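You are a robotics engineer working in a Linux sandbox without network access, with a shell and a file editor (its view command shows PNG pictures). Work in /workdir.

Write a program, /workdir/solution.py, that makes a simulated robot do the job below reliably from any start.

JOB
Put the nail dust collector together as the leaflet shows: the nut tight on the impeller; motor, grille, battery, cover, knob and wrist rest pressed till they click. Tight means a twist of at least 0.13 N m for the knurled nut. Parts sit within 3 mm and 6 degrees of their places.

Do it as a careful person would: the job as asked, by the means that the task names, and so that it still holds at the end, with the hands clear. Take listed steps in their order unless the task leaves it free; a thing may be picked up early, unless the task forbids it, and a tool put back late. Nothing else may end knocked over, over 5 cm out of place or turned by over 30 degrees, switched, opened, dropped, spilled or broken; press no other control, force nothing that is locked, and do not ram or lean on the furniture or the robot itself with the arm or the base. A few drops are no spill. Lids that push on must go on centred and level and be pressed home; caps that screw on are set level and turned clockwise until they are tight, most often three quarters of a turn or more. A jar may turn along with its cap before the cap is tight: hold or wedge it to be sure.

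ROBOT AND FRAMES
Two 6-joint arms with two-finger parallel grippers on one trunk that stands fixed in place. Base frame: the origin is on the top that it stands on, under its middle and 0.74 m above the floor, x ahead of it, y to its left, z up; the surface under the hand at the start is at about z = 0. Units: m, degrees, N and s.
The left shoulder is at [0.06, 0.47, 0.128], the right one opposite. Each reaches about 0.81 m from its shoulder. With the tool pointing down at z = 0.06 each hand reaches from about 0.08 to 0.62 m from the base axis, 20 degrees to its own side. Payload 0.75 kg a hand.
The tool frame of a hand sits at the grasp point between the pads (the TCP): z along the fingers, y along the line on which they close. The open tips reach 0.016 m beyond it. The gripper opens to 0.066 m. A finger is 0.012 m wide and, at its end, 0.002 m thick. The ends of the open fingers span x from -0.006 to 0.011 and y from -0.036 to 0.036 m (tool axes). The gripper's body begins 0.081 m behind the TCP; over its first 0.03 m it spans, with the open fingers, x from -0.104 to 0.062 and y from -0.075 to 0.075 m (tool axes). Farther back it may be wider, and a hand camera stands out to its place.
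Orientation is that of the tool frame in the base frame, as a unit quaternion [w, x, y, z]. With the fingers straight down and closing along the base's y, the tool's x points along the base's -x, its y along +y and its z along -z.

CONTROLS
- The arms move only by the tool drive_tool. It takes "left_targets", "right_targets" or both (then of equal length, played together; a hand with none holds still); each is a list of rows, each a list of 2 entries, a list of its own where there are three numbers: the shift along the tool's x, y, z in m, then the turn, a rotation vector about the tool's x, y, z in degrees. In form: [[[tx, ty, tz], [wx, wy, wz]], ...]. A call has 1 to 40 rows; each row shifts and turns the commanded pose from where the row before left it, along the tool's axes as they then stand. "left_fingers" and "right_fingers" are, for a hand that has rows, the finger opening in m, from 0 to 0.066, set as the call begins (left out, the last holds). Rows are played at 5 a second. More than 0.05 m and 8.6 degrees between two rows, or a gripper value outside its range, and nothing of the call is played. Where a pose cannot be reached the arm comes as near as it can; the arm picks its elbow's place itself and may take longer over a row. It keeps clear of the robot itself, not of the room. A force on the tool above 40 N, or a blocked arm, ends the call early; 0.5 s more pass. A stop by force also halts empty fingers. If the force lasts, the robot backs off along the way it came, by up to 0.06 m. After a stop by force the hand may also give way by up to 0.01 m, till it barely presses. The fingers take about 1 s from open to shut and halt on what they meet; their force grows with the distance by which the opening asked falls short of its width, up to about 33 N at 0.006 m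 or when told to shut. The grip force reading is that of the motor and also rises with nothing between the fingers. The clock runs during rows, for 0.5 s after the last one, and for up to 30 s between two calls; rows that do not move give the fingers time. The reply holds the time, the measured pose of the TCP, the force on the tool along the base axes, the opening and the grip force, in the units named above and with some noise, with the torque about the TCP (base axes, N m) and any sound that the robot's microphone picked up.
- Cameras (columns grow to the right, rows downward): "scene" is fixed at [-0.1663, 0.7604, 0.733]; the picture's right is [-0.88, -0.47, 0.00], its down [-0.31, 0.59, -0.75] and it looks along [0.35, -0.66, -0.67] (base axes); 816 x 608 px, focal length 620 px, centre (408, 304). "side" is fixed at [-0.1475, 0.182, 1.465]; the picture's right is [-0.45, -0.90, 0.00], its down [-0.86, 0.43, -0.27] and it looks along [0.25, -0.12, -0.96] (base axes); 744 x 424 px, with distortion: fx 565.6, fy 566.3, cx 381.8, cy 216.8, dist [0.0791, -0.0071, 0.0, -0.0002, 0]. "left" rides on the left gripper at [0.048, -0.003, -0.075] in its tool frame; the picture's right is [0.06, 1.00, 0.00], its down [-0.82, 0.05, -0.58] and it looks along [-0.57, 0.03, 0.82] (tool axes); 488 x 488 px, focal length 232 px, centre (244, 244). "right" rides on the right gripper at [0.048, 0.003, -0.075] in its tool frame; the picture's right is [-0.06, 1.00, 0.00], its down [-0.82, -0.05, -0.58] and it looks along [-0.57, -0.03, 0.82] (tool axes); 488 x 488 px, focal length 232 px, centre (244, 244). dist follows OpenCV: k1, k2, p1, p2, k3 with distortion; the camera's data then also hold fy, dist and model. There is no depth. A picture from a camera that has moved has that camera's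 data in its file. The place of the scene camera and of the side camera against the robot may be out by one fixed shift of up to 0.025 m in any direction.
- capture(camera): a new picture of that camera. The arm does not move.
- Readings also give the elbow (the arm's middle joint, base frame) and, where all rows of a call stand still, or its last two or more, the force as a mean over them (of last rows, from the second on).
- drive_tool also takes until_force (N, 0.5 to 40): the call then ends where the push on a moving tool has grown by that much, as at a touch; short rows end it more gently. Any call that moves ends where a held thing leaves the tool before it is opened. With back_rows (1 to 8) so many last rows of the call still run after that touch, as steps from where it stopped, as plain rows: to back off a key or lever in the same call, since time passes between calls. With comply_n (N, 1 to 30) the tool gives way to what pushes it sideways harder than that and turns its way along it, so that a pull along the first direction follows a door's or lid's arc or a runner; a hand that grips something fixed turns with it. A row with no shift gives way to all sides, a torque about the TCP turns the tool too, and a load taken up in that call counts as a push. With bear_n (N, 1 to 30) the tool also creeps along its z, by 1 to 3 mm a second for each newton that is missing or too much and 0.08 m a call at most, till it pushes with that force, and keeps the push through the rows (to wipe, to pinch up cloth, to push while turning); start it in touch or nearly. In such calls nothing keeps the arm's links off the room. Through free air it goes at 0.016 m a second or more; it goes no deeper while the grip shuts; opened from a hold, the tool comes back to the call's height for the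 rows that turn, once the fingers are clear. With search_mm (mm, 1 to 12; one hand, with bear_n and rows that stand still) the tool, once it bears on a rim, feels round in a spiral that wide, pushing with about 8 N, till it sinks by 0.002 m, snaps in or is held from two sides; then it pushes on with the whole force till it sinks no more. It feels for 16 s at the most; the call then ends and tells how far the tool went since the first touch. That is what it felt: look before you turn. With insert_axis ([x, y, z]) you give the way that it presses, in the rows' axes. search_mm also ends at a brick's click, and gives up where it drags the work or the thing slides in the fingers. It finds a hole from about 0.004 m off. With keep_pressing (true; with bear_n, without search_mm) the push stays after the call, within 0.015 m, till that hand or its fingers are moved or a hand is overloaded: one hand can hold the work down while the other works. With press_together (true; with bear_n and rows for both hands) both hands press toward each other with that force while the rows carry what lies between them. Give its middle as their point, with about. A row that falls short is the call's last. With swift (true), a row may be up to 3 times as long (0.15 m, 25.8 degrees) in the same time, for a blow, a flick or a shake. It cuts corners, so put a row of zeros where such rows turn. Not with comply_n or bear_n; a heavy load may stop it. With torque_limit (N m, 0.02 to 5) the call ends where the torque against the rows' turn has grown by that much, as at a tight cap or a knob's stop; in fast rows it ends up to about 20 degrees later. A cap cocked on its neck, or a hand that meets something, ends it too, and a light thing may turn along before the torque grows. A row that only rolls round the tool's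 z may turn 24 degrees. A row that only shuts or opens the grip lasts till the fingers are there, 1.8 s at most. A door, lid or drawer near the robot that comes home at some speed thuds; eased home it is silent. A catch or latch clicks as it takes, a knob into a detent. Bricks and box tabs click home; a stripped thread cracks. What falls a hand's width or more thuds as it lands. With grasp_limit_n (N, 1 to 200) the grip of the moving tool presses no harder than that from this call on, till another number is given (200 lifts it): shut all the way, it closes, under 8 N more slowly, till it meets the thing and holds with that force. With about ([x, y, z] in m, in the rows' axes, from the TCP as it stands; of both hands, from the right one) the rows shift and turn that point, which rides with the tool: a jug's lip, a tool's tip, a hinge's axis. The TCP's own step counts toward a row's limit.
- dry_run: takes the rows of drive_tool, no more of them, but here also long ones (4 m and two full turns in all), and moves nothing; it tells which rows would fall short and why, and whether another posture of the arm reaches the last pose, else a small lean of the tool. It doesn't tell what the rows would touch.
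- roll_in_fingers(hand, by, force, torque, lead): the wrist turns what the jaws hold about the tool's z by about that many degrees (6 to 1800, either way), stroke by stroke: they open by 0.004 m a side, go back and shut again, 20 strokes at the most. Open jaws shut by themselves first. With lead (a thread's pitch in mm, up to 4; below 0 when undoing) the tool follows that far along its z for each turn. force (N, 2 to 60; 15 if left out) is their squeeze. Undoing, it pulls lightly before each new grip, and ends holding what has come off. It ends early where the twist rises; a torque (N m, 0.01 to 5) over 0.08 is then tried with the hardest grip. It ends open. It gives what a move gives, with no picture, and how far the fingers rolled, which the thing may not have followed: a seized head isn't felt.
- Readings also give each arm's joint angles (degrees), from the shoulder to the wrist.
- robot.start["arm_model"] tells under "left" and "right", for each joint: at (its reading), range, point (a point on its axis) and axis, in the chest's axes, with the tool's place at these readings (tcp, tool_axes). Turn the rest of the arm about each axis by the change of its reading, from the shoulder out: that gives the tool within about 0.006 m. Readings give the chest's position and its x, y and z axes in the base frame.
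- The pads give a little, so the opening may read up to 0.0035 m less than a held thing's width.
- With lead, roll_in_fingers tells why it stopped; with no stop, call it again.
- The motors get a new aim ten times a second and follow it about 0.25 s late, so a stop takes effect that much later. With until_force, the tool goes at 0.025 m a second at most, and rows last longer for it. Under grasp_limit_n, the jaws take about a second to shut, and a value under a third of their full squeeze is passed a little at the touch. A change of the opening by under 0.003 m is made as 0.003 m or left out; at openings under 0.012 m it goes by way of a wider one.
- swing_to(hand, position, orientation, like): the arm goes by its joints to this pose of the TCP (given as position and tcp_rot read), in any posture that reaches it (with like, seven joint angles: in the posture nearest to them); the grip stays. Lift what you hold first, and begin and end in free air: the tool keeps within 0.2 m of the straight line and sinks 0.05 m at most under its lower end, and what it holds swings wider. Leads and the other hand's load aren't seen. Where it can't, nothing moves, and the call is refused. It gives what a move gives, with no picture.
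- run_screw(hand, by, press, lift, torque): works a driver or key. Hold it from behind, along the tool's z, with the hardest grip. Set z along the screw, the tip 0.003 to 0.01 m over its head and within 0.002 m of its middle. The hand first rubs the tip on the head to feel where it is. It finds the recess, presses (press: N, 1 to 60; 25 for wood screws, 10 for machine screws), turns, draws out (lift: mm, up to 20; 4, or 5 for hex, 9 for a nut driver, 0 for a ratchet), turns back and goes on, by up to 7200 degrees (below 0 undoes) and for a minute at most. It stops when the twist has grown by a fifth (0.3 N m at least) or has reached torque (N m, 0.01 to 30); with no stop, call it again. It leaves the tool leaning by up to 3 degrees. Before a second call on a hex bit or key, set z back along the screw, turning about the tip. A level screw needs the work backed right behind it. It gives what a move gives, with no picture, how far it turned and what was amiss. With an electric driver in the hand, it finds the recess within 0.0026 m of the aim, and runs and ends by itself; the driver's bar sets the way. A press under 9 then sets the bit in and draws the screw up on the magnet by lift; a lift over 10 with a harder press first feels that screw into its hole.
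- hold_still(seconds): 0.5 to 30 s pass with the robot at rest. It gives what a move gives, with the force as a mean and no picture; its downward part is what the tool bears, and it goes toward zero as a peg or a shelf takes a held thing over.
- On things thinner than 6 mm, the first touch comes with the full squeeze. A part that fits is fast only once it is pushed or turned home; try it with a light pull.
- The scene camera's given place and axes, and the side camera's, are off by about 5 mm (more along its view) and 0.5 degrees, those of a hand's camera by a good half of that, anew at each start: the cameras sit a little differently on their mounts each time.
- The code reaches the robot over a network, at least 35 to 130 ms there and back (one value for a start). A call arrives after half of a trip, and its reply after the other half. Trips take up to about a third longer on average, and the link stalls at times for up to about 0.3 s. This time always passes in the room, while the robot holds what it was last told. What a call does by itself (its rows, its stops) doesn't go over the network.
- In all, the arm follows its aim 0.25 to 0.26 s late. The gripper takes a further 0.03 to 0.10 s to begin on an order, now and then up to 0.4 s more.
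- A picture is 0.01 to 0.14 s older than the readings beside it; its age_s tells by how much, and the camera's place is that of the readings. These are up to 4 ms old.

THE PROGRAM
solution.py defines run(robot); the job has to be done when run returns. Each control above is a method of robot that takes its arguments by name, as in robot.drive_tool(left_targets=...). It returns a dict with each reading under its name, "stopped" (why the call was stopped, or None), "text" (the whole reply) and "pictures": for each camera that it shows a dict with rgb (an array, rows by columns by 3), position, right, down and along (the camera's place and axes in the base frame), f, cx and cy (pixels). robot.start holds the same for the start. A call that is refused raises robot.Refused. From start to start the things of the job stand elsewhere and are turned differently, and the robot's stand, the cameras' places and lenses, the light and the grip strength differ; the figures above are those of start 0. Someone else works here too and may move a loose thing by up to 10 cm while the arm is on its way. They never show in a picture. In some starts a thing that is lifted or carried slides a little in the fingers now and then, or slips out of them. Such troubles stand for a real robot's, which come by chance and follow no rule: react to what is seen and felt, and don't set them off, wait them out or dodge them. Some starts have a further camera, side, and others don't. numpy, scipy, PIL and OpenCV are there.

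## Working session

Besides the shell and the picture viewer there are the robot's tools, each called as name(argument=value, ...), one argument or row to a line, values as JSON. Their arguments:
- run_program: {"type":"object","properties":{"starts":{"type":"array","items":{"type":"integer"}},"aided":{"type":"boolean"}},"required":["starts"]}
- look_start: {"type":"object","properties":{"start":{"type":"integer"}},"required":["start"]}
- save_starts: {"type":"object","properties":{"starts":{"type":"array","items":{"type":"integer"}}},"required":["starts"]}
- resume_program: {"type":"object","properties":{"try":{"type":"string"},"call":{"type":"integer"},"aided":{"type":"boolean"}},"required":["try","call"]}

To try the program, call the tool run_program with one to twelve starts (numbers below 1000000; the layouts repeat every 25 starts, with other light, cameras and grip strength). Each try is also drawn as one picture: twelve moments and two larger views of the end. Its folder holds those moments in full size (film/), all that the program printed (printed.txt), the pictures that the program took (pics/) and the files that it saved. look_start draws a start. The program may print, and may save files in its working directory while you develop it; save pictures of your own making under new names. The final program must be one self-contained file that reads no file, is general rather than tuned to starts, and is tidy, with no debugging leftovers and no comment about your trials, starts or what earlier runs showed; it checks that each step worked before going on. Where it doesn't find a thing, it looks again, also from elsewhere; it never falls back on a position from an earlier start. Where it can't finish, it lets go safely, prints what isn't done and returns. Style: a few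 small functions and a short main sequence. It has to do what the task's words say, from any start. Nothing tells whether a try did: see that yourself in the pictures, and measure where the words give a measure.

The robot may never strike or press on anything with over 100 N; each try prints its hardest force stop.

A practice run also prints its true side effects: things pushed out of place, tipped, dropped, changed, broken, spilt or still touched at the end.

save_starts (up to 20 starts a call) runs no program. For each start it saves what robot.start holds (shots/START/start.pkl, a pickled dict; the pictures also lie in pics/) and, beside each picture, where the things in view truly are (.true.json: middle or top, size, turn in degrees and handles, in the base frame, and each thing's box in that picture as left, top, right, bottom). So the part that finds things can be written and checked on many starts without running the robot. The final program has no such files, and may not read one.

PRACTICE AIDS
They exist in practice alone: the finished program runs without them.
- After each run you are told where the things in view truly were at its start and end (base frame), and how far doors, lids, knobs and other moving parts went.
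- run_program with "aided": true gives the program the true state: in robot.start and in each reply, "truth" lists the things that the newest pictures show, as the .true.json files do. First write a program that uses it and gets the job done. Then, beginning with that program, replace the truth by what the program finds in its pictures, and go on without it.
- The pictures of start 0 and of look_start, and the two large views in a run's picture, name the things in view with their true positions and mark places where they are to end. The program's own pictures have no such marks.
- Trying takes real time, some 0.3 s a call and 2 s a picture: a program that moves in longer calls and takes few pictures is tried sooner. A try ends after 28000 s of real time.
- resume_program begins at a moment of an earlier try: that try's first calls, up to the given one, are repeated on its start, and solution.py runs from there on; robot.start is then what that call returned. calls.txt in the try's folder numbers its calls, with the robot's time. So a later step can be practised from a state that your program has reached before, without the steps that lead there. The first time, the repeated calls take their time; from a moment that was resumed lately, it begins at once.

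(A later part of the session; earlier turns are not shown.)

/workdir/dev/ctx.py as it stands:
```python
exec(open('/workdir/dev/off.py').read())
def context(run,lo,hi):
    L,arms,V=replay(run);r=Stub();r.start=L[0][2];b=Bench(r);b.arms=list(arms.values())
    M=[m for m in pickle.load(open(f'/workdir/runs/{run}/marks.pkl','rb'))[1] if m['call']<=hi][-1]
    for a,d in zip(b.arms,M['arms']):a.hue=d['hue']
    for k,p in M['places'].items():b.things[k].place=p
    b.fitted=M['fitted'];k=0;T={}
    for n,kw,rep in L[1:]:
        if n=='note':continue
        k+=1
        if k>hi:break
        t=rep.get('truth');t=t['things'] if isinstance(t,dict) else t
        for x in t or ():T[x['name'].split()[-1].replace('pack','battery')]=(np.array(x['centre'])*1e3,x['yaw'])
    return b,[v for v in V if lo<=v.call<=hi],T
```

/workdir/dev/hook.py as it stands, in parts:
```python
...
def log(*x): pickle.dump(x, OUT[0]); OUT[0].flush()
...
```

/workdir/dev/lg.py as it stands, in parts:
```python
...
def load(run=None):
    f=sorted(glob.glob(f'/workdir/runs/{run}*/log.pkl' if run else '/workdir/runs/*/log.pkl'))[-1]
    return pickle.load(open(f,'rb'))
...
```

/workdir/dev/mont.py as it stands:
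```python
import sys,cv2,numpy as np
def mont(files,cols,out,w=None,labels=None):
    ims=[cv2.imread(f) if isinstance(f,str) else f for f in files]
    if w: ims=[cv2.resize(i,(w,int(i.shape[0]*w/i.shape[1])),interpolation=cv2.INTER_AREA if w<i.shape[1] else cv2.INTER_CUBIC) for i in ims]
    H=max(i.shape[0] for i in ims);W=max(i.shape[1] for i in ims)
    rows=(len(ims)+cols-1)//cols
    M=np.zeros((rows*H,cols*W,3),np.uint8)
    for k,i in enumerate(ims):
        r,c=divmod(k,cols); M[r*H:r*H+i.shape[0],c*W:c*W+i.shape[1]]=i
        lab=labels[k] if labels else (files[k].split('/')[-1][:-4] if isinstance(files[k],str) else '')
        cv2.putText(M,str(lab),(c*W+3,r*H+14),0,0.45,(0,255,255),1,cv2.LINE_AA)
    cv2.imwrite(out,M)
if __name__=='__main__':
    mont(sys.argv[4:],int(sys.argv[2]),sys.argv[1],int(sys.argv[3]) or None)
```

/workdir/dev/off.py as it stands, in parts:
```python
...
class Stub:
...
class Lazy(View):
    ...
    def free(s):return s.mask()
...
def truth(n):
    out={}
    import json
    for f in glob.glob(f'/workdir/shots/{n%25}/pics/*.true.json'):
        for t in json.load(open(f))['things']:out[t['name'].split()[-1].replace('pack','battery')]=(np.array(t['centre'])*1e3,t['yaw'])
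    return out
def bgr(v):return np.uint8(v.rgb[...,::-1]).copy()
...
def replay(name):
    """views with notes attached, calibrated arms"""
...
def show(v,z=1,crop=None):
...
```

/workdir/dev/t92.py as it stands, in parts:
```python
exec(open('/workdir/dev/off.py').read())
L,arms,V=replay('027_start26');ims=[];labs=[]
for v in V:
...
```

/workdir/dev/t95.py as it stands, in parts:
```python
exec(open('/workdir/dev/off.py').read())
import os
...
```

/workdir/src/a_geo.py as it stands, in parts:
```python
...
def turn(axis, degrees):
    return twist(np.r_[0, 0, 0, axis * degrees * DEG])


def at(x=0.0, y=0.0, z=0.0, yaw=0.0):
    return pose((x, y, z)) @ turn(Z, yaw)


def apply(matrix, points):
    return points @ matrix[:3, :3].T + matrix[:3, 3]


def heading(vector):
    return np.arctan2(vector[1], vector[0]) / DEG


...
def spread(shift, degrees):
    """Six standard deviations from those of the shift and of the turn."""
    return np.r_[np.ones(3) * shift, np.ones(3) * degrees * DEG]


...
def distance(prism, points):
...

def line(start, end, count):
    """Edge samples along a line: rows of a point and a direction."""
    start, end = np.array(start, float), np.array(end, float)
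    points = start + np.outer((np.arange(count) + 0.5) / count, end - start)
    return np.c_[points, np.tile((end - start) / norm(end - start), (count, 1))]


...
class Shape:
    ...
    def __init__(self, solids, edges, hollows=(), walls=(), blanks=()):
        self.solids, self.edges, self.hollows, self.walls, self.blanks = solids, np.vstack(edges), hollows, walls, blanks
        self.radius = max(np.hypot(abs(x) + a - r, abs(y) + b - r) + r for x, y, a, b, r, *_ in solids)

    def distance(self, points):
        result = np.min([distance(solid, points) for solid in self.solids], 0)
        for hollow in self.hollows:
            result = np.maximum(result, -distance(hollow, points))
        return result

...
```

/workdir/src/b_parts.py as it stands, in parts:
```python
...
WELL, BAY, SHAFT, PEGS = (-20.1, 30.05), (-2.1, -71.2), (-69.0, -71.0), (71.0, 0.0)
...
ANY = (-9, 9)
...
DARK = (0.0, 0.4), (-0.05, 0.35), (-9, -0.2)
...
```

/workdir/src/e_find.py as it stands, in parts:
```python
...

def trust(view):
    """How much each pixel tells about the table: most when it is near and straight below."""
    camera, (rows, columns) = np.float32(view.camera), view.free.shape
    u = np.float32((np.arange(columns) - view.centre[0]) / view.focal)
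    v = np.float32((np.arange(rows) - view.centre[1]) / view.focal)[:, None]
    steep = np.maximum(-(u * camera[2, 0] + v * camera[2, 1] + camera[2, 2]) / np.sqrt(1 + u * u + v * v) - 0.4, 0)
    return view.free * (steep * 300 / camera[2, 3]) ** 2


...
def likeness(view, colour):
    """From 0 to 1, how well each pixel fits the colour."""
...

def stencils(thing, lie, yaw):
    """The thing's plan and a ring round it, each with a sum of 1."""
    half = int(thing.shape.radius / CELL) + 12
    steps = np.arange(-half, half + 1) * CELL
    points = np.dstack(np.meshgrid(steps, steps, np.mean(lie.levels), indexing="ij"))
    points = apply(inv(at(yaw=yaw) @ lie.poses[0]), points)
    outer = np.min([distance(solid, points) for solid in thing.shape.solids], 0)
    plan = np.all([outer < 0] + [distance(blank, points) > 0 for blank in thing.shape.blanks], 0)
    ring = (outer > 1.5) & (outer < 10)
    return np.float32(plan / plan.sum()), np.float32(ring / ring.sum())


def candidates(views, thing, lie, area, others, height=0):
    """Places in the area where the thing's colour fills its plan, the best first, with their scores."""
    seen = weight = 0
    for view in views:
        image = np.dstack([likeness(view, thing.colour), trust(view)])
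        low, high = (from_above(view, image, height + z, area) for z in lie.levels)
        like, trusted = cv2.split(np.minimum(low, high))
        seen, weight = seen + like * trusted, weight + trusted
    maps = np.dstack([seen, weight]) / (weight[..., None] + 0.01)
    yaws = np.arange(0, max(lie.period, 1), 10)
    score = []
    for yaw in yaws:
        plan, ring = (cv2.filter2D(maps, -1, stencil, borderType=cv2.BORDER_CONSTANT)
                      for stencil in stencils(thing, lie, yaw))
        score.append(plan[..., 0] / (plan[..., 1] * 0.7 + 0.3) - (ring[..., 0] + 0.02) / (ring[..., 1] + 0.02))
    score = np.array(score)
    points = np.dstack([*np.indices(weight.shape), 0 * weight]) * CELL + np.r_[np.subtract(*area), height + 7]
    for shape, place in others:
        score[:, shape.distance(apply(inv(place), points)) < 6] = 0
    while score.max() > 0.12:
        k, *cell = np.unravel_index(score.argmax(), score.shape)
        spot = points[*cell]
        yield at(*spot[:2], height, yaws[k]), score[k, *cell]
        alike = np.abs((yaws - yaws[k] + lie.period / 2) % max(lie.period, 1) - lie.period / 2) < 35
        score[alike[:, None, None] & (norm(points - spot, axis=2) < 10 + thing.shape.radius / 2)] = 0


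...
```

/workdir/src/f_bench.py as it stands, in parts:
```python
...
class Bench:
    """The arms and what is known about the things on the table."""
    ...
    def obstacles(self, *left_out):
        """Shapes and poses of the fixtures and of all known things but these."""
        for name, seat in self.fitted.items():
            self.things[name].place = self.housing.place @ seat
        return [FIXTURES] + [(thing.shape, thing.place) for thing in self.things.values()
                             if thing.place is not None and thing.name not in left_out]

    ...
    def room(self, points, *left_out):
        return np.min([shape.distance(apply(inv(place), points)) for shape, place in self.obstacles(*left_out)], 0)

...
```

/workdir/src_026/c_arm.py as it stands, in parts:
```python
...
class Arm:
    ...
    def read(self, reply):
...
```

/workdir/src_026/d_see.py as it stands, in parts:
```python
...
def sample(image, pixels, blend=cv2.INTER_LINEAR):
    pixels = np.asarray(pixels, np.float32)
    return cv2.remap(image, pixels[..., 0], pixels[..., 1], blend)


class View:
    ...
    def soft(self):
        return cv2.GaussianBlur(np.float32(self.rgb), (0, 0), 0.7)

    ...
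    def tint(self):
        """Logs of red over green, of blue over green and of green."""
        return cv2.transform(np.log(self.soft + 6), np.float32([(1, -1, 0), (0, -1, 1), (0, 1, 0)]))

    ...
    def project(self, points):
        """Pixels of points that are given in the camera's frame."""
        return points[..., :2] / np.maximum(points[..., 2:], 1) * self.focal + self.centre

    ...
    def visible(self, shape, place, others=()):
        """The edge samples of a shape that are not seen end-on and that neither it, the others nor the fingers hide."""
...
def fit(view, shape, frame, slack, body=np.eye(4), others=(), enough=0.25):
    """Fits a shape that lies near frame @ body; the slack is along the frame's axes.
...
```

```bash
cd /workdir; cat >> dev/ctx.py <<'E'
SE=pickle.load(open('/workdir/dev/searches.pkl','rb'));_c={}
def scene(s):
    if s['run'] not in _c:_c.clear();_c[s['run']]=replay(s['run'])
    L,arms,V=_c[s['run']];r=Stub();r.start=L[0][2];b=Bench(r);b.arms=list(arms.values());M=s['mark']
    for a,d in zip(b.arms,M['arms']):a.hue=d['hue']
    for k,p in M['places'].items():b.things[k].place=p
    b.fitted={k:v for k,v in M['fitted'].items() if k!=s['name']};b.things[s['name']].place=None
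    return b,[v for v in V if v.call in s['scan']],[v for v in V if v.call in s['near']]
MID=dict(motor=19.7,impeller=6,nut=4.5,filter=13,grille=8.5,battery=21,cover=8,knob=7.5,rest=13)
def miss(name,place,truth):
    return np.inf if place is None else norm(apply(place,MID[name]*Z)-truth[name][0])
E
python - <<'E'
exec(open('/workdir/dev/ctx.py').read())
ims=[]
for s in SE:
    if (s['run'],s['scan'][0]) in (('029_start46',83),('029_start42',113),('027_start35',444)):
        b,S,N=scene(s)
        for v in N[:3]:
            g=v.rgb[...,1];d=np.log(v.soft[...,1]+6)-np.log(cv2.medianBlur(np.ascontiguousarray(g),61)+6.)
            ims+=[bgr(v),np.uint8(np.dstack([likeness(v,DARK)*255]*3)),np.uint8(np.dstack([np.clip(-d/.6,0,1)*255]*3))]
mont(ims,6,'/workdir/dev/m.png',250)
E
```

```text
(no output)
```

View /workdir/dev/m.png

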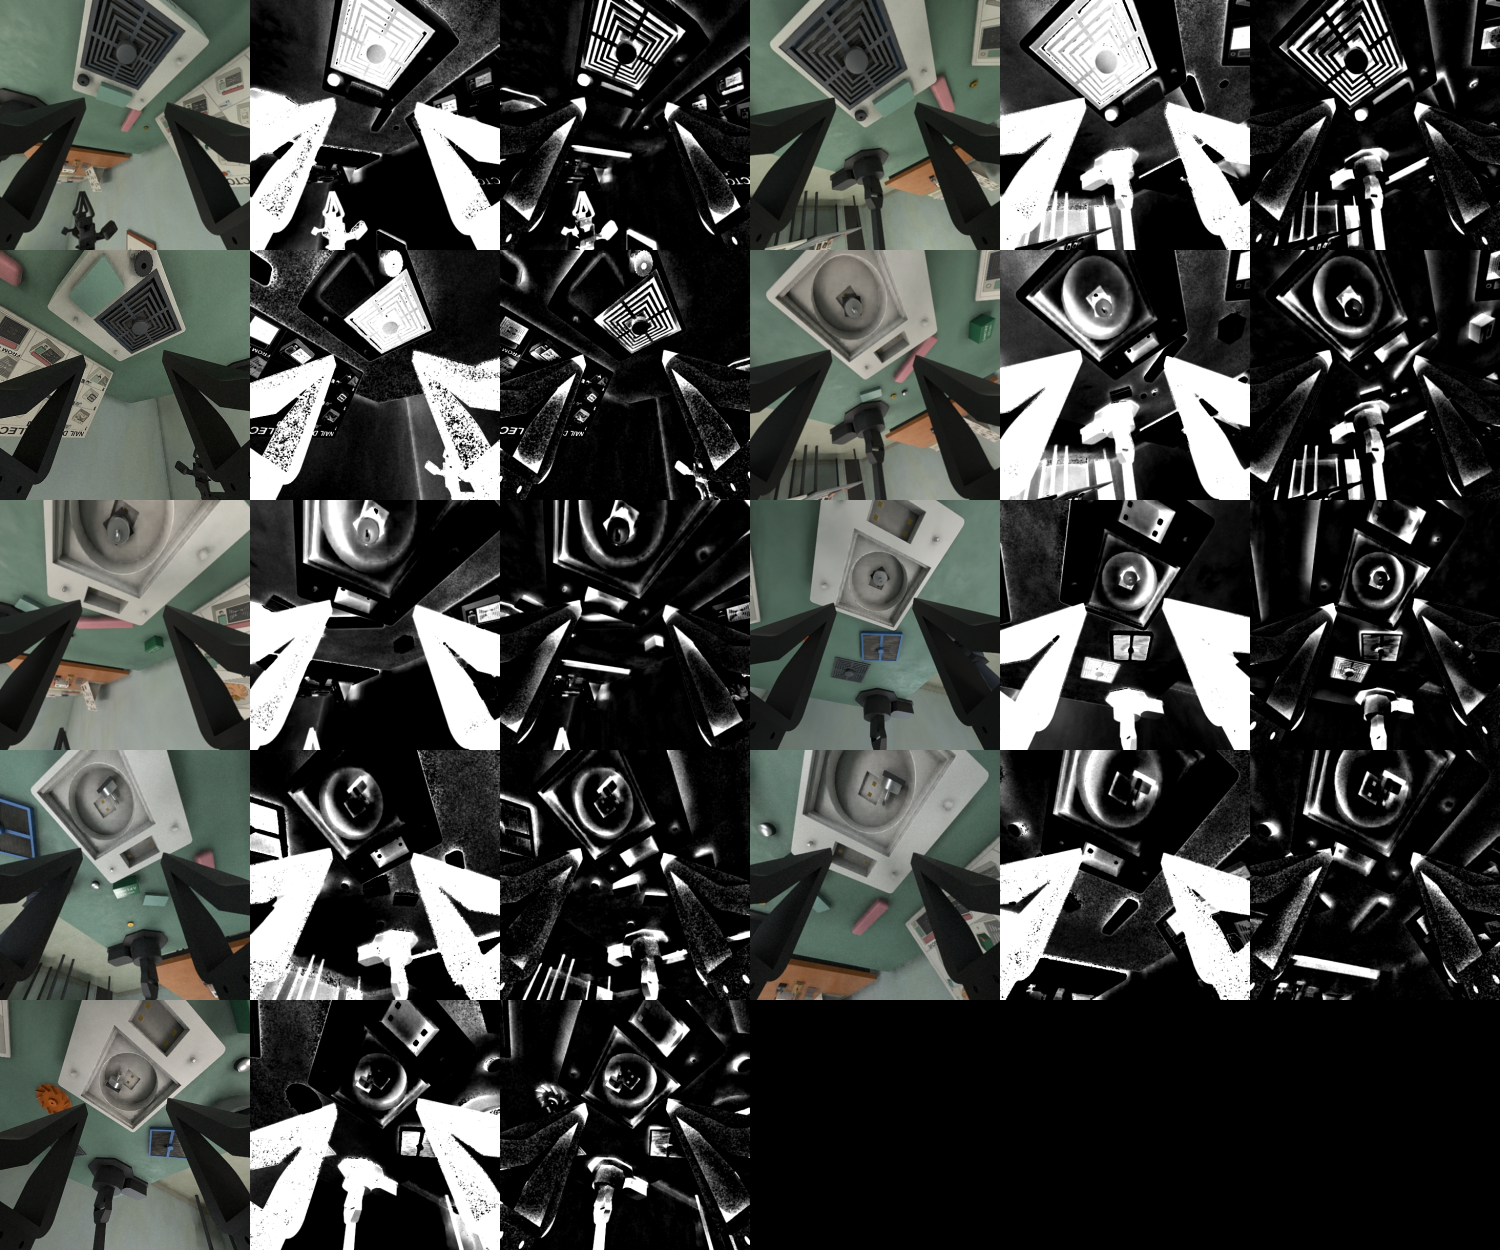

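```bash
cd /workdir; cat > dev/t96.py <<'E'
exec(open('/workdir/dev/ctx.py').read())
_like=likeness
def likeness(view,colour):
    if colour[0]=='c':
        g=view.tint[...,2];k=np.ones((colour[1],)*2,np.uint8)
        return np.clip((cv2.morphologyEx(g,cv2.MORPH_GRADIENT,k)-colour[2])/.4,0,1)
    return _like(view,colour)
for s in SE:
    if s['near'] and s['name'] in('motor','knob') and s['truth'][s['name']][0][2]>25:
        b,S,N=scene(s);t=b.things[s['name']];tr=s['truth'][t.name][0];print(s['run'],t.name,tr)
        for col in (DARK,('c',7,.3),('c',11,.4),('c',15,.5)):
            q=replace(t,colour=col);R=[]
            for h in (12,46,69):
                for i,lie in enumerate(t.lies):
                    for f,sc in itertools.islice(candidates(N,q,lie,(b.housing.place[:2,3],(160,160)),b.obstacles(t.name),h),4):
                        R.append((round(float(sc),2),h,i,round(miss(t.name,f@lie.poses[0],s['truth'])),round(heading(f[:,0]))))
            print('  ',col[1],sorted(R)[::-1][:7])
E
python dev/t96.py
```

```text
027_start28 knob [220.  19.  78.]
   (-0.05, 0.35) [(0.29, 12, 0, 220, 0), (0.28, 12, 0, 239, 0), (0.24, 12, 0, 220, 0), (0.23, 69, 0, 66, 0), (0.23, 12, 0, 221, 0), (0.22, 69, 0, 185, 0), (0.21, 69, 0, 152, 0)]
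   7 [(0.41, 69, 0, 2, 0), (0.38, 12, 0, 198, 0), (0.34, 46, 0, 135, 0), (0.32, 69, 0, 197, 0), (0.32, 46, 0, 202, 0), (0.3, 12, 0, 229, 0), (0.29, 69, 0, 160, 0)]
   11 [(0.52, 12, 0, 194, 0), (0.51, 69, 0, 3, 0), (0.47, 46, 0, 134, 0), (0.39, 69, 0, 166, 0), (0.32, 69, 0, 205, 0), (0.32, 69, 0, 52, 0), (0.32, 46, 0, 149, 0)]
   15 [(0.55, 69, 0, 4, 0), (0.49, 12, 0, 191, 0), (0.46, 12, 0, 150, 0), (0.44, 69, 0, 168, 0), (0.43, 46, 0, 131, 0), (0.36, 69, 0, 132, 0), (0.34, 69, 0, 51, 0)]
027_start35 knob [ 234. -155.   78.]
   (-0.05, 0.35) [(0.76, 69, 0, 2, 0), (0.47, 12, 0, 235, 0), (0.28, 12, 0, 187, 0), (0.21, 69, 0, 106, 0), (0.2, 69, 0, 69, 0), (0.19, 69, 0, 119, 0), (0.19, 12, 0, 244, 0)]
   7 [(0.36, 69, 0, 174, 0), (0.32, 69, 0, 9, 0), (0.31, 12, 0, 257, 0), (0.3, 46, 0, 181, 0), (0.27, 12, 0, 196, 0), (0.26, 69, 0, 115, 0), (0.25, 69, 0, 137, 0)]
   11 [(0.37, 69, 0, 182, 0), (0.36, 69, 0, 12, 0), (0.34, 69, 0, 116, 0), (0.32, 69, 0, 143, 0), (0.3, 12, 0, 255, 0), (0.27, 46, 0, 190, 0), (0.27, 46, 0, 181, 0)]
   15 [(0.4, 69, 0, 145, 0), (0.4, 69, 0, 12, 0), (0.38, 69, 0, 116, 0), (0.36, 69, 0, 184, 0), (0.33, 12, 0, 261, 0), (0.27, 46, 0, 189, 0), (0.27, 12, 0, 198, 0)]
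027_start35 knob [ 234. -155.   78.]
   (-0.05, 0.35) [(0.78, 69, 0, 2, 0), (0.27, 12, 0, 225, 0), (0.25, 12, 0, 82, 0), (0.24, 69, 0, 161, 0), (0.23, 12, 0, 185, 0), (0.21, 69, 0, 137, 0), (0.2, 69, 0, 104, 0)]
   7 [(0.38, 12, 0, 239, 0), (0.36, 69, 0, 7, 0), (0.35, 69, 0, 169, 0), (0.32, 69, 0, 180, 0), (0.29, 69, 0, 162, 0), (0.28, 12, 0, 193, 0), (0.26, 46, 0, 209, 0)]
   11 [(0.42, 69, 0, 9, 0), (0.42, 12, 0, 238, 0), (0.38, 69, 0, 10, 0), (0.37, 69, 0, 114, 0), (0.34, 69, 0, 137, 0), (0.33, 12, 0, 235, 0), (0.27, 12, 0, 212, 0)]
   15 [(0.45, 69, 0, 125, 0), (0.41, 69, 0, 116, 0), (0.41, 69, 0, 12, 0), (0.39, 69, 0, 143, 0), (0.39, 12, 0, 238, 0), (0.35, 12, 0, 237, 0), (0.32, 12, 0, 209, 0)]
027_start35 knob [ 234. -155.   78.]
   (-0.05, 0.35) [(0.85, 69, 0, 2, 0), (0.25, 69, 0, 131, 0), (0.22, 46, 0, 169, 0), (0.22, 12, 0, 181, 0), (0.21, 69, 0, 101, 0), (0.21, 69, 0, 101, 0), (0.16, 12, 0, 82, 0)]
   7 [(0.33, 69, 0, 113, 0), (0.32, 12, 0, 188, 0), (0.29, 69, 0, 38, 0), (0.26, 69, 0, 183, 0), (0.25, 69, 0, 128, 0), (0.22, 12, 0, 225, 0), (0.22, 12, 0, 80, 0)]
   11 [(0.37, 69, 0, 112, 0), (0.37, 69, 0, 8, 0), (0.36, 69, 0, 137, 0), (0.36, 12, 0, 188, 0), (0.33, 12, 0, 243, 0), (0.3, 69, 0, 183, 0), (0.3, 12, 0, 226, 0)]
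   15 [(0.51, 69, 0, 128, 0), (0.44, 12, 0, 191, 0), (0.43, 69, 0, 8, 0), (0.41, 69, 0, 139, 0), (0.4, 69, 0, 114, 0), (0.37, 12, 0, 208, 0), (0.34, 12, 0, 81, 0)]
027_start44 knob [ 247. -141.   78.]
   (-0.05, 0.35) [(0.65, 69, 0, 2, 0), (0.26, 12, 0, 214, 0), (0.26, 12, 0, 186, 0), (0.24, 69, 0, 151, 0), (0.23, 69, 0, 128, 0), (0.23, 12, 0, 196, 0), (0.21, 69, 0, 102, 0)]
   7 [(0.58, 69, 0, 135, 0), (0.36, 12, 0, 218, 0), (0.3, 12, 0, 194, 0), (0.28, 69, 0, 8, 0), (0.27, 69, 0, 105, 0), (0.27, 69, 0, 33, 0), (0.22, 12, 0, 193, 0)]
   11 [(0.59, 69, 0, 132, 0), (0.38, 12, 0, 221, 0), (0.37, 69, 0, 159, 0), (0.37, 69, 0, 134, 0), (0.35, 69, 0, 7, 0), (0.29, 12, 0, 194, 0), (0.23, 12, 0, 157, 0)]
   15 [(0.49, 69, 0, 130, 0), (0.39, 12, 0, 224, 0), (0.38, 69, 0, 138, 0), (0.38, 69, 0, 106, 0), (0.37, 69, 0, 156, 0), (0.3, 12, 0, 194, 0), (0.27, 12, 0, 159, 0)]
029_start42 motor [289. -80.  32.]
   (-0.05, 0.35) [(0.54, 69, 1, 146, 20), (0.54, 46, 0, 141, 0), (0.52, 46, 0, 150, 110), (0.51, 46, 0, 94, 120), (0.5, 69, 1, 105, 0), (0.5, 46, 0, 104, -10), (0.5, 12, 1, 144, 0)]
   7 [(0.59, 46, 0, 137, 110), (0.55, 69, 0, 127, 90), (0.54, 12, 0, 166, 130), (0.53, 69, 0, 182, 180), (0.53, 69, 0, 172, 70), (0.52, 69, 0, 109, -60), (0.51, 46, 0, 170, -120)]
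   11 [(0.57, 69, 0, 145, -70), (0.56, 69, 0, 127, 90), (0.56, 69, 0, 106, -80), (0.55, 46, 0, 168, -120), (0.54, 69, 0, 119, -170), (0.54, 46, 0, 135, 100), (0.53, 69, 1, 174, 20)]
   15 [(0.61, 69, 0, 163, 120), (0.58, 69, 0, 146, -110), (0.58, 69, 0, 143, -70), (0.58, 69, 0, 108, -90), (0.52, 69, 1, 90, 0), (0.5, 69, 1, 126, 0), (0.5, 69, 1, 123, 50)]
029_start42 motor [289. -80.  32.]
   (-0.05, 0.35) [(0.49, 46, 0, 102, 0), (0.47, 46, 0, 97, 100), (0.45, 46, 1, 162, 20), (0.45, 46, 0, 105, -170), (0.43, 69, 1, 105, 0), (0.43, 46, 0, 110, -130), (0.41, 69, 1, 149, 20)]
   7 [(0.54, 12, 0, 167, 130), (0.52, 69, 0, 169, 150), (0.52, 69, 0, 115, 180), (0.5, 46, 0, 140, 130), (0.46, 69, 0, 173, -40), (0.46, 69, 0, 114, 60), (0.46, 12, 0, 157, 20)]
   11 [(0.6, 12, 0, 167, 130), (0.57, 69, 0, 164, 10), (0.57, 69, 0, 114, -170), (0.57, 46, 0, 140, 130), (0.54, 69, 0, 170, -30), (0.54, 69, 0, 168, 130), (0.53, 69, 1, 174, 70)]
   15 [(0.56, 69, 0, 165, 20), (0.55, 46, 0, 140, 130), (0.54, 69, 1, 180, 50), (0.54, 69, 0, 128, 130), (0.53, 69, 0, 168, -20), (0.53, 69, 0, 114, -170), (0.53, 12, 1, 167, 0)]
029_start46 motor [264.  89.  27.]
   (-0.05, 0.35) [(0.48, 69, 1, 170, 40), (0.48, 69, 1, 129, 0), (0.48, 46, 0, 123, 110), (0.46, 46, 1, 171, 40), (0.45, 69, 0, 125, 0), (0.44, 69, 1, 170, 0), (0.43, 69, 0, 129, -170)]
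   7 [(0.61, 12, 0, 222, 170), (0.6, 12, 0, 224, -120), (0.6, 12, 0, 217, 130), (0.56, 12, 1, 169, 40), (0.56, 12, 0, 211, -10), (0.53, 46, 0, 35, -90), (0.52, 69, 0, 132, 140)]
   11 [(0.58, 12, 1, 221, 40), (0.58, 12, 0, 226, -120), (0.56, 12, 1, 221, 0), (0.56, 12, 0, 215, 120), (0.55, 46, 0, 35, 30), (0.55, 12, 1, 166, 40), (0.55, 12, 0, 209, 10)]
   15 [(0.6, 12, 1, 221, 40), (0.56, 69, 1, 109, 0), (0.55, 12, 0, 224, -120), (0.55, 12, 0, 211, 10), (0.54, 46, 0, 35, 30), (0.54, 12, 0, 214, 110), (0.53, 12, 1, 221, 0)]
029_start46 motor [264.  89.  27.]
   (-0.05, 0.35) [(0.6, 46, 0, 153, 40), (0.59, 69, 0, 156, -140), (0.59, 46, 0, 165, -140), (0.58, 69, 0, 144, 40), (0.58, 46, 0, 147, 0), (0.57, 46, 0, 161, 130), (0.56, 69, 0, 150, 130)]
   7 [(0.71, 12, 0, 215, 140), (0.69, 12, 0, 222, -170), (0.69, 12, 0, 220, -100), (0.67, 46, 0, 195, 160), (0.64, 12, 0, 204, 20), (0.62, 46, 0, 187, 120), (0.61, 46, 0, 191, -50)]
   11 [(0.72, 69, 0, 181, 160), (0.72, 46, 0, 195, 160), (0.7, 12, 0, 216, 160), (0.69, 12, 0, 219, -110), (0.68, 46, 1, 199, 0), (0.68, 46, 0, 187, 120), (0.67, 12, 1, 167, 40)]
   15 [(0.76, 46, 1, 199, 0), (0.74, 69, 0, 181, 160), (0.71, 46, 0, 195, 170), (0.7, 46, 0, 196, -100), (0.7, 12, 1, 221, 40), (0.69, 46, 1, 199, 40), (0.68, 12, 1, 221, 0)]
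029_start46 motor [264.  89.  27.]
   (-0.05, 0.35) [(0.44, 46, 0, 122, 110), (0.43, 69, 1, 131, 0), (0.41, 69, 1, 169, 40), (0.39, 46, 1, 172, 40), (0.39, 46, 0, 129, -20), (0.39, 46, 0, 129, -170), (0.38, 46, 0, 89, 0)]
   7 [(0.58, 46, 0, 122, 150), (0.53, 46, 0, 125, 0), (0.51, 12, 0, 229, -120), (0.49, 12, 1, 223, 0), (0.49, 12, 0, 220, 130), (0.49, 12, 0, 212, 80), (0.48, 46, 0, 124, 110)]
   11 [(0.53, 12, 1, 223, 40), (0.52, 46, 0, 121, 120), (0.52, 12, 0, 227, -120), (0.51, 46, 0, 123, 10), (0.51, 46, 0, 111, -120), (0.5, 12, 0, 212, 10), (0.49, 69, 1, 123, 0)]
   15 [(0.56, 69, 1, 123, 0), (0.54, 69, 0, 132, 120), (0.53, 69, 1, 124, 0), (0.53, 69, 0, 121, -130), (0.52, 46, 0, 109, -130), (0.52, 12, 1, 223, 40), (0.51, 69, 1, 109, 0)]
```

```bash
cd /workdir; cp -r src src_029; python - <<'E'
import re
p='src/a_geo.py';s=open(p).read()
s=s.replace('''def line(start, end, count):''','''def corners_of(prism):
    """Points that span a prism."""
    x, y, a, b, r, z0, z1, _ = prism
    ring = np.array([turn(Z, angle)[:2, 0] for angle in range(15, 360, 30)])
    return np.array([(u, v, z) for u, v in (x, y) + np.sign(ring) * (a - r, b - r) + r * ring for z in (z0, z1)])


def line(start, end, count):''')
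s=s.replace('''        self.radius = max(''','''        self.hulls = np.array([corners_of(solid) for solid in solids])
        self.radius = max(''')
open(p,'w').write(s)
p='src/e_find.py';s=open(p).read()
s=s.replace('''def trust(view):
    """How much each pixel tells about the table: most when it is near and straight below."""
    camera, (rows, columns) = np.float32(view.camera), view.free.shape
''','''def trust(view, others=()):
    """How much each pixel tells about the table: most when it is near and straight below, nothing where others hide it."""
    camera, free, (rows, columns) = np.float32(view.camera), view.free.copy(), view.free.shape
    for shape, place in others:
        for hull in np.int32(view.project(apply(inv(camera) @ place, shape.hulls))):
            cv2.fillConvexPoly(free, cv2.convexHull(hull), 0)
''')
s=s.replace("return view.free * (steep","return free * (steep")
s=s.replace("likeness(view, thing.colour), trust(view)])","likeness(view, thing.colour), trust(view, () if height else others)])")
s=s.replace('''    for shape, place in others:
        score[:, shape.distance(apply(inv(place), points)) < 6] = 0
''','''    if others:
        score[:, room_among(others, points) < 6] = 0
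    if height:
        score[:, room_among(others, points - 10 * Z) > max(0, thing.shape.radius - 25)] = 0
''')
s=s.replace('''def stencils(thing''','''def room_among(others, points):
    return np.min([shape.distance(apply(inv(place), points)) for shape, place in others], 0)


def stencils(thing''')
open(p,'w').write(s)
p='src/f_bench.py';s=open(p).read()
s=s.replace("return np.min([shape.distance(apply(inv(place), points)) for shape, place in self.obstacles(*left_out)], 0)","return room_among(self.obstacles(*left_out), points)")
open(p,'w').write(s)
E
sed -i 's/for h in (12,46,69)/for h in (12,40,46,61,69)/' dev/t96.py; python dev/t96.py
```

```text
027_start28 knob [220.  19.  78.]
   (-0.05, 0.35) [(0.23, 69, 0, 66, 0), (0.22, 69, 0, 185, 0), (0.21, 69, 0, 152, 0), (0.19, 69, 0, 128, 0)]
   7 [(0.41, 69, 0, 2, 0), (0.32, 69, 0, 197, 0), (0.29, 69, 0, 160, 0), (0.29, 69, 0, 54, 0)]
   11 [(0.51, 69, 0, 3, 0), (0.39, 69, 0, 166, 0), (0.32, 69, 0, 205, 0), (0.32, 69, 0, 52, 0)]
   15 [(0.55, 69, 0, 4, 0), (0.44, 69, 0, 168, 0), (0.36, 69, 0, 132, 0), (0.34, 69, 0, 51, 0)]
027_start35 knob [ 234. -155.   78.]
   (-0.05, 0.35) [(0.76, 69, 0, 2, 0), (0.21, 69, 0, 106, 0), (0.2, 69, 0, 69, 0), (0.19, 69, 0, 119, 0)]
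   7 [(0.36, 69, 0, 174, 0), (0.32, 69, 0, 9, 0), (0.26, 69, 0, 115, 0), (0.25, 69, 0, 137, 0)]
   11 [(0.37, 69, 0, 182, 0), (0.36, 69, 0, 12, 0), (0.34, 69, 0, 116, 0), (0.32, 69, 0, 143, 0)]
   15 [(0.4, 69, 0, 145, 0), (0.4, 69, 0, 12, 0), (0.38, 69, 0, 116, 0), (0.36, 69, 0, 184, 0)]
027_start35 knob [ 234. -155.   78.]
   (-0.05, 0.35) [(0.78, 69, 0, 2, 0), (0.24, 69, 0, 161, 0), (0.21, 69, 0, 137, 0), (0.2, 69, 0, 104, 0)]
   7 [(0.36, 69, 0, 7, 0), (0.35, 69, 0, 169, 0), (0.32, 69, 0, 180, 0), (0.29, 69, 0, 162, 0)]
   11 [(0.42, 69, 0, 9, 0), (0.38, 69, 0, 10, 0), (0.37, 69, 0, 114, 0), (0.34, 69, 0, 137, 0)]
   15 [(0.41, 69, 0, 116, 0), (0.41, 69, 0, 12, 0), (0.39, 69, 0, 143, 0), (0.38, 69, 0, 10, 0)]
027_start35 knob [ 234. -155.   78.]
   (-0.05, 0.35) [(0.85, 69, 0, 2, 0), (0.25, 69, 0, 131, 0), (0.21, 69, 0, 101, 0), (0.21, 69, 0, 101, 0)]
   7 [(0.33, 69, 0, 113, 0), (0.29, 69, 0, 38, 0), (0.26, 69, 0, 183, 0), (0.25, 69, 0, 128, 0)]
   11 [(0.37, 69, 0, 112, 0), (0.37, 69, 0, 8, 0), (0.36, 69, 0, 137, 0), (0.3, 69, 0, 183, 0)]
   15 [(0.43, 69, 0, 8, 0), (0.41, 69, 0, 139, 0), (0.4, 69, 0, 114, 0), (0.3, 69, 0, 184, 0)]
027_start44 knob [ 247. -141.   78.]
   (-0.05, 0.35) [(0.65, 69, 0, 2, 0), (0.24, 69, 0, 151, 0), (0.23, 69, 0, 128, 0), (0.21, 69, 0, 102, 0)]
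   7 [(0.28, 69, 0, 8, 0), (0.27, 69, 0, 105, 0), (0.27, 69, 0, 33, 0), (0.26, 69, 0, 132, 0)]
   11 [(0.37, 69, 0, 134, 0), (0.35, 69, 0, 7, 0), (0.32, 69, 0, 165, 0), (0.31, 69, 0, 110, 0)]
   15 [(0.38, 69, 0, 138, 0), (0.38, 69, 0, 106, 0), (0.33, 69, 0, 170, 0), (0.33, 69, 0, 10, 0)]
029_start42 motor [289. -80.  32.]
   (-0.05, 0.35) [(0.47, 40, 0, 94, 110), (0.45, 40, 0, 109, -120), (0.45, 40, 0, 104, -10), (0.43, 46, 0, 84, 10), (0.43, 40, 0, 96, 70), (0.42, 46, 0, 71, 0), (0.38, 46, 0, 82, -90)]
   7 [(0.43, 40, 0, 103, 0), (0.41, 40, 0, 94, 110), (0.4, 40, 1, 106, 0), (0.35, 40, 0, 100, -120), (0.32, 12, 0, 19, -90), (0.31, 40, 0, 96, -40), (0.3, 69, 0, 102, 180)]
   11 [(0.5, 40, 1, 106, 0), (0.47, 40, 0, 96, 110), (0.43, 40, 0, 103, 0), (0.39, 40, 0, 114, -100), (0.37, 40, 0, 89, 50), (0.36, 12, 0, 32, 20), (0.35, 69, 0, 87, 0)]
   15 [(0.46, 40, 1, 108, 0), (0.43, 40, 0, 96, 110), (0.41, 40, 0, 90, -20), (0.39, 46, 0, 75, -30), (0.39, 40, 0, 82, 40), (0.38, 40, 0, 94, -60), (0.37, 69, 0, 107, -160)]
029_start42 motor [289. -80.  32.]
   (-0.05, 0.35) [(0.48, 40, 0, 97, 100), (0.47, 40, 0, 105, 0), (0.43, 40, 0, 107, -170), (0.42, 40, 0, 112, -130), (0.37, 46, 0, 71, 0), (0.37, 40, 1, 108, 0), (0.35, 12, 0, 30, 60)]
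   7 [(0.5, 69, 0, 115, -170), (0.46, 69, 0, 114, 60), (0.45, 69, 0, 107, -70), (0.4, 69, 0, 124, 100), (0.39, 12, 0, 18, -90), (0.36, 69, 1, 119, 0), (0.34, 69, 1, 117, 40)]
   11 [(0.57, 69, 0, 114, -170), (0.53, 69, 0, 114, 60), (0.52, 69, 1, 118, 0), (0.51, 69, 0, 107, -70), (0.47, 69, 1, 117, 40), (0.46, 69, 0, 124, 100), (0.43, 40, 0, 100, 100)]
   15 [(0.53, 69, 0, 114, -170), (0.52, 69, 1, 119, 0), (0.51, 69, 0, 112, 60), (0.48, 69, 0, 107, -60), (0.47, 40, 1, 108, 0), (0.46, 40, 0, 100, 110), (0.45, 69, 1, 117, 40)]
029_start46 motor [264.  89.  27.]
   (-0.05, 0.35) [(0.45, 40, 0, 123, 110), (0.43, 40, 1, 132, 0), (0.42, 40, 0, 129, -10), (0.41, 46, 0, 88, 0), (0.4, 40, 0, 134, -130), (0.4, 40, 0, 127, 170), (0.37, 46, 0, 106, -20)]
   7 [(0.55, 12, 1, 171, 40), (0.51, 12, 1, 170, 0), (0.48, 12, 0, 4, -80), (0.44, 12, 0, 13, 40), (0.43, 40, 0, 126, 0), (0.43, 12, 0, 10, 160), (0.42, 40, 0, 124, 110)]
   11 [(0.49, 12, 1, 170, 50), (0.47, 12, 1, 170, 0), (0.47, 12, 0, 3, -80), (0.45, 40, 0, 123, 100), (0.44, 12, 0, 9, 160), (0.43, 40, 1, 129, 0), (0.43, 12, 0, 11, 30)]
   15 [(0.45, 12, 0, 5, -80), (0.44, 40, 0, 108, 30), (0.43, 12, 0, 77, -40), (0.42, 40, 0, 114, -20), (0.42, 12, 0, 30, 70), (0.41, 40, 1, 115, 0), (0.41, 12, 1, 169, 70)]
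029_start46 motor [264.  89.  27.]
   (-0.05, 0.35) [(0.46, 40, 0, 121, 90), (0.43, 40, 1, 130, 0), (0.43, 40, 0, 123, 0), (0.42, 40, 0, 131, -170), (0.4, 40, 0, 122, 130), (0.39, 12, 0, 18, -160), (0.37, 12, 0, 64, 30)]
   7 [(0.56, 12, 1, 172, 40), (0.49, 12, 0, 4, -80), (0.48, 12, 1, 171, 0), (0.48, 12, 0, 10, 160), (0.46, 12, 0, 12, 30), (0.43, 12, 1, 13, 50), (0.37, 12, 0, 4, -40)]
   11 [(0.55, 12, 1, 171, 50), (0.51, 12, 1, 171, 0), (0.48, 12, 0, 6, -80), (0.47, 12, 0, 9, 160), (0.45, 12, 1, 9, 40), (0.44, 12, 0, 12, 30), (0.43, 69, 0, 165, 100)]
   15 [(0.5, 69, 0, 166, 100), (0.5, 40, 0, 119, -110), (0.49, 40, 0, 112, 0), (0.48, 40, 0, 106, 120), (0.48, 12, 1, 169, 0), (0.48, 12, 0, 7, -80), (0.46, 12, 1, 171, 50)]
029_start46 motor [264.  89.  27.]
   (-0.05, 0.35) [(0.39, 40, 0, 121, 110), (0.38, 46, 0, 89, 0), (0.36, 40, 0, 130, -10), (0.35, 12, 0, 17, -170), (0.34, 46, 0, 104, -10), (0.34, 40, 1, 134, 0), (0.34, 40, 0, 134, -130)]
   7 [(0.43, 12, 1, 168, 50), (0.43, 12, 1, 168, 0), (0.41, 12, 0, 7, -70), (0.38, 12, 0, 17, 40), (0.37, 40, 0, 126, 110), (0.37, 40, 0, 111, 0), (0.35, 40, 1, 131, 0)]
   11 [(0.42, 40, 0, 110, -10), (0.41, 40, 0, 120, -120), (0.41, 12, 1, 168, 40), (0.39, 46, 0, 111, -50), (0.39, 40, 0, 125, 100), (0.39, 40, 0, 105, 120), (0.38, 40, 1, 131, 0)]
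   15 [(0.45, 40, 0, 112, -20), (0.45, 40, 0, 105, 20), (0.43, 40, 0, 117, -120), (0.43, 40, 0, 107, 140), (0.41, 46, 0, 118, -160), (0.41, 12, 0, 27, 100), (0.4, 12, 0, 25, -40)]
```

```bash
cd /workdir; cat > dev/t97.py <<'E'
exec(open('/workdir/dev/ctx.py').read())
cases=[(s['run'],*scene(s)[::2],s['truth']) for s in SE if s['near'] and s['name']=='motor']
for run,c in (('029_start45',113),('029_start48',93),('029_start49',88)):cases.append((run,*context(run,c,c)))
for run,b,N,T in cases:
    t=b.things['motor'];t.place=None;b.fitted={};oth=b.obstacles('motor');floor=b.housing.place@at(*WELL,12);t0=time.time()
    print(run,T['motor'])
    for v in N:
        F=[fit(v,t.shape,floor@at(yaw=yaw),spread((18,18,1),(1,1,6)),body,oth) for lie in t.lies for body in lie.poses[:2] for yaw in range(0,lie.period,20)]
        F.sort(key=lambda f:-f[1]);print('  ',[(round(float(m),2),round(miss('motor',p,T))) for p,m in F[:5]],round(time.time()-t0))
E
python dev/t97.py
```

```text
027_start34 (array([ 291., -261.,   20.]), -91.0)
   [(0.49, 329), (0.48, 329), (0.47, 328), (0.46, 328), (0.43, 319)] 3
   [(0.36, 326), (0.36, 326), (0.36, 328), (0.33, 331), (0.33, 316)] 7
   [(0.57, 334), (0.55, 336), (0.49, 327), (0.49, 327), (0.41, 329)] 10
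   [(0.47, 335), (0.46, 335), (0.42, 324), (0.41, 324), (0.39, 333)] 14
029_start32 (array([432., -91.,  15.]), 83.0)
   [(0.43, 152), (0.43, 152), (0.43, 152), (0.37, 151), (0.36, 150)] 3
   [(0.43, 151), (0.42, 151), (0.42, 152), (0.41, 152), (0.36, 170)] 7
   [(0.55, 150), (0.54, 150), (0.54, 151), (0.46, 147), (0.43, 151)] 11
   [(0.53, 151), (0.53, 151), (0.41, 150), (0.36, 148), (0.34, 163)] 15
029_start32 (array([432., -91.,  15.]), 83.0)
   [(0.45, 153), (0.45, 153), (0.39, 151), (0.37, 152), (0.35, 172)] 4
   [(0.51, 153), (0.51, 153), (0.51, 153), (0.39, 144), (0.38, 151)] 7
   [(0.5, 151), (0.5, 151), (0.37, 149), (0.33, 149), (0.32, 155)] 11
   [(0.54, 153), (0.53, 153), (0.53, 153), (0.42, 155), (0.41, 155)] 15
029_start32 (array([432., -91.,  15.]), 83.0)
   [(0.45, 154), (0.45, 154), (0.39, 153), (0.39, 153), (0.34, 152)] 5
   [(0.47, 150), (0.45, 152), (0.45, 152), (0.45, 149), (0.35, 154)] 10
   [(0.35, 158), (0.35, 156), (0.35, 152), (0.35, 152), (0.34, 159)] 15
   [(0.53, 151), (0.51, 150), (0.51, 150), (0.45, 148), (0.43, 151)] 19
029_start42 (array([289., -80.,  32.]), -32.0)
   [(0.53, 1), (0.53, 1), (0.43, 1), (0.42, 1), (0.39, 1)] 4
   [(0.48, 1), (0.48, 1), (0.38, 1), (0.37, 9), (0.36, 1)] 9
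   [(0.66, 2), (0.66, 2), (0.65, 2), (0.51, 2), (0.49, 2)] 14
   [(0.6, 2), (0.6, 2), (0.6, 2), (0.43, 2), (0.42, 2)] 19
029_start42 (array([289., -80.,  32.]), -32.0)
   [(0.47, 1), (0.47, 1), (0.38, 1), (0.36, 32), (0.35, 2)] 5
   [(0.47, 1), (0.47, 1), (0.39, 1), (0.38, 1), (0.38, 20)] 8
   [(0.6, 1), (0.6, 1), (0.46, 12), (0.44, 1), (0.44, 12)] 13
   [(0.57, 1), (0.55, 1), (0.44, 1), (0.44, 1), (0.43, 12)] 17
029_start46 (array([264.,  89.,  27.]), 7.0)
   [(0.68, 4), (0.6, 4), (0.44, 21), (0.42, 22), (0.42, 29)] 5
   [(0.53, 4), (0.41, 26), (0.39, 33), (0.39, 22), (0.38, 15)] 10
   [(0.62, 3), (0.61, 6), (0.59, 6), (0.47, 24), (0.45, 28)] 14
   [(0.62, 4), (0.62, 4), (0.61, 4), (0.49, 4), (0.46, 21)] 17
029_start46 (array([264.,  89.,  27.]), 7.0)
   [(0.47, 4), (0.4, 28), (0.4, 28), (0.39, 20), (0.38, 20)] 3
   [(0.56, 3), (0.44, 5), (0.42, 29), (0.4, 28), (0.39, 29)] 7
   [(0.65, 3), (0.65, 3), (0.65, 3), (0.5, 21), (0.49, 21)] 11
   [(0.58, 4), (0.47, 30), (0.47, 30), (0.47, 28), (0.46, 30)] 14
029_start46 (array([264.,  89.,  27.]), 7.0)
   [(0.62, 4), (0.44, 31), (0.4, 34), (0.37, 25), (0.35, 29)] 5
   [(0.63, 4), (0.46, 5), (0.41, 25), (0.41, 22), (0.39, 22)] 9
   [(0.59, 4), (0.57, 4), (0.51, 5), (0.5, 26), (0.48, 18)] 13
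   [(0.6, 3), (0.57, 5), (0.55, 5), (0.47, 20), (0.44, 18)] 17
029_start45 (array([248., -32.,  32.]), 2.0)
   [(0.67, 3), (0.67, 3), (0.67, 3), (0.57, 3), (0.52, 3)] 4
029_start48 (array([177., 136.,  32.]), 179.0)
   [(0.59, 4), (0.59, 4), (0.58, 4), (0.43, 14), (0.43, 5)] 4
029_start49 (array([276.,  39.,  32.]), 90.0)
   [(0.53, 1), (0.52, 1), (0.52, 1), (0.39, 1), (0.37, 11)] 4
```

```bash
cd /workdir; python - <<'E'
s=open('/workdir/dev/t97.py').read()
s=s.replace("F.sort(key=lambda f:-f[1]);print('  ',[(round(float(m),2),round(miss('motor',p,T))) for p,m in F[:5]],round(time.time()-t0))",
"""p,m=max(F,key=lambda f:f[1]);px=v.project(apply(inv(v.camera)@p,v.visible(t.shape,p,oth)[None,:,:3]))
        g=sample(v.soft[...,1],px)[0]
        print('  ',round(m,2),round(miss('motor',p,T)),[round(float(sample(likeness(v,(ANY,ANY,(-9,x))),px).mean()),2) for x in (-.2,-.5,-.8)],np.round(np.log(np.percentile(g,[10,25,50,90])+6)-np.log(np.percentile(g,90)+6),2),round(float(np.log(g+6).std()),2))""")
s=s.replace("for lie in t.lies for body","for lie in t.lies[run[-2:]!='46':] for body")
open('/workdir/dev/t98.py','w').write(s)
E
python dev/t98.py
```

```text
027_start34 (array([ 291., -261.,   20.]), -91.0)
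   0.49 329 [0.07, 0.01, 0.0] [-0.39 -0.29 -0.15  0.  ] 0.17
   0.36 326 [0.11, 0.03, 0.0] [-0.47 -0.29 -0.15  0.  ] 0.21
   0.49 327 [0.1, 0.02, 0.0] [-0.38 -0.25 -0.11 -0.  ] 0.16
   0.42 324 [0.09, 0.02, 0.0] [-0.42 -0.24 -0.09 -0.  ] 0.19
029_start32 (array([432., -91.,  15.]), 83.0)
   0.43 152 [0.17, 0.03, 0.0] [-0.4  -0.26 -0.14  0.  ] 0.16
   0.42 152 [0.26, 0.07, 0.0] [-0.56 -0.36 -0.19  0.  ] 0.2
   0.55 150 [0.1, 0.0, 0.0] [-0.26 -0.17 -0.09 -0.  ] 0.11
   0.53 151 [0.11, 0.01, 0.0] [-0.34 -0.21 -0.12  0.  ] 0.15
029_start32 (array([432., -91.,  15.]), 83.0)
   0.45 153 [0.25, 0.06, 0.01] [-0.47 -0.31 -0.18  0.  ] 0.18
   0.51 153 [0.09, 0.01, 0.0] [-0.37 -0.24 -0.11  0.  ] 0.15
   0.5 151 [0.11, 0.02, 0.0] [-0.37 -0.2  -0.12 -0.  ] 0.16
   0.54 153 [0.14, 0.02, 0.0] [-0.32 -0.22 -0.16 -0.  ] 0.14
029_start32 (array([432., -91.,  15.]), 83.0)
   0.39 153 [0.19, 0.03, 0.0] [-0.4  -0.28 -0.16 -0.  ] 0.17
   0.45 152 [0.16, 0.03, 0.0] [-0.42 -0.27 -0.14  0.  ] 0.16
   0.35 152 [0.04, 0.0, 0.0] [-0.3  -0.21 -0.13 -0.  ] 0.13
   0.53 151 [0.12, 0.01, 0.0] [-0.24 -0.16 -0.1  -0.  ] 0.11
029_start42 (array([289., -80.,  32.]), -32.0)
   0.53 1 [0.68, 0.4, 0.21] [-0.97 -0.5  -0.22  0.  ] 0.35
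   0.48 1 [0.68, 0.4, 0.21] [-0.95 -0.61 -0.19  0.  ] 0.35
   0.66 2 [0.62, 0.31, 0.12] [-0.68 -0.45 -0.22  0.  ] 0.29
   0.6 2 [0.61, 0.28, 0.1] [-0.51 -0.35 -0.2   0.  ] 0.25
029_start42 (array([289., -80.,  32.]), -32.0)
   0.47 1 [0.68, 0.4, 0.22] [-0.93 -0.59 -0.17 -0.  ] 0.36
   0.47 1 [0.62, 0.33, 0.16] [-0.82 -0.56 -0.23 -0.  ] 0.33
   0.6 1 [0.62, 0.29, 0.09] [-0.52 -0.34 -0.21 -0.  ] 0.23
   0.57 1 [0.63, 0.3, 0.11] [-0.62 -0.37 -0.18 -0.  ] 0.25
029_start46 (array([264.,  89.,  27.]), 7.0)
   0.68 4 [0.44, 0.19, 0.05] [-0.7  -0.53 -0.24  0.  ] 0.29
   0.53 4 [0.52, 0.26, 0.1] [-0.85 -0.62 -0.34 -0.  ] 0.32
   0.62 3 [0.38, 0.16, 0.06] [-0.75 -0.51 -0.22 -0.  ] 0.31
   0.62 4 [0.44, 0.21, 0.08] [-0.74 -0.5  -0.25 -0.  ] 0.32
029_start46 (array([264.,  89.,  27.]), 7.0)
   0.47 4 [0.52, 0.26, 0.1] [-0.81 -0.62 -0.28 -0.  ] 0.32
   0.56 3 [0.49, 0.24, 0.08] [-0.79 -0.62 -0.35  0.  ] 0.31
   0.65 3 [0.44, 0.21, 0.08] [-0.82 -0.52 -0.26 -0.  ] 0.32
   0.58 4 [0.43, 0.21, 0.07] [-0.73 -0.59 -0.25 -0.  ] 0.32
029_start46 (array([264.,  89.,  27.]), 7.0)
   0.62 4 [0.5, 0.31, 0.16] [-1.1  -0.77 -0.31 -0.  ] 0.41
   0.63 4 [0.47, 0.2, 0.05] [-0.68 -0.55 -0.26  0.  ] 0.28
   0.59 4 [0.48, 0.23, 0.1] [-0.73 -0.46 -0.21 -0.  ] 0.31
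   0.6 3 [0.37, 0.16, 0.06] [-0.74 -0.51 -0.21 -0.  ] 0.31
029_start45 (array([248., -32.,  32.]), 2.0)
   0.67 3 [0.67, 0.39, 0.19] [-0.88 -0.47 -0.2  -0.  ] 0.35
029_start48 (array([177., 136.,  32.]), 179.0)
   0.59 4 [0.61, 0.28, 0.09] [-0.57 -0.35 -0.22  0.  ] 0.24
029_start49 (array([276.,  39.,  32.]), 90.0)
   0.53 1 [0.76, 0.49, 0.24] [-0.77 -0.59 -0.23 -0.  ] 0.31
```

```bash
cd /workdir; python - <<'E'
exec(open('/workdir/dev/off.py').read())
ims=[];labs=[]
for run,lo,hi,n in (('029_start45',338,372,10),('029_start49',516,536,5),('029_start32',378,386,2),('027_start26',655,675,5),('029_start48',192,203,3)):
    L,arms,V=replay(run)
    V=[v for v in V if lo<=v.call<=hi]
    for v in V[-n:]:
        im,lab=show(v,2);ims.append(im);labs.append(run[-2:]+' '+lab)
mont(ims,5,'/workdir/dev/m.png',300,labs)
E
```

```text
(no output)
```

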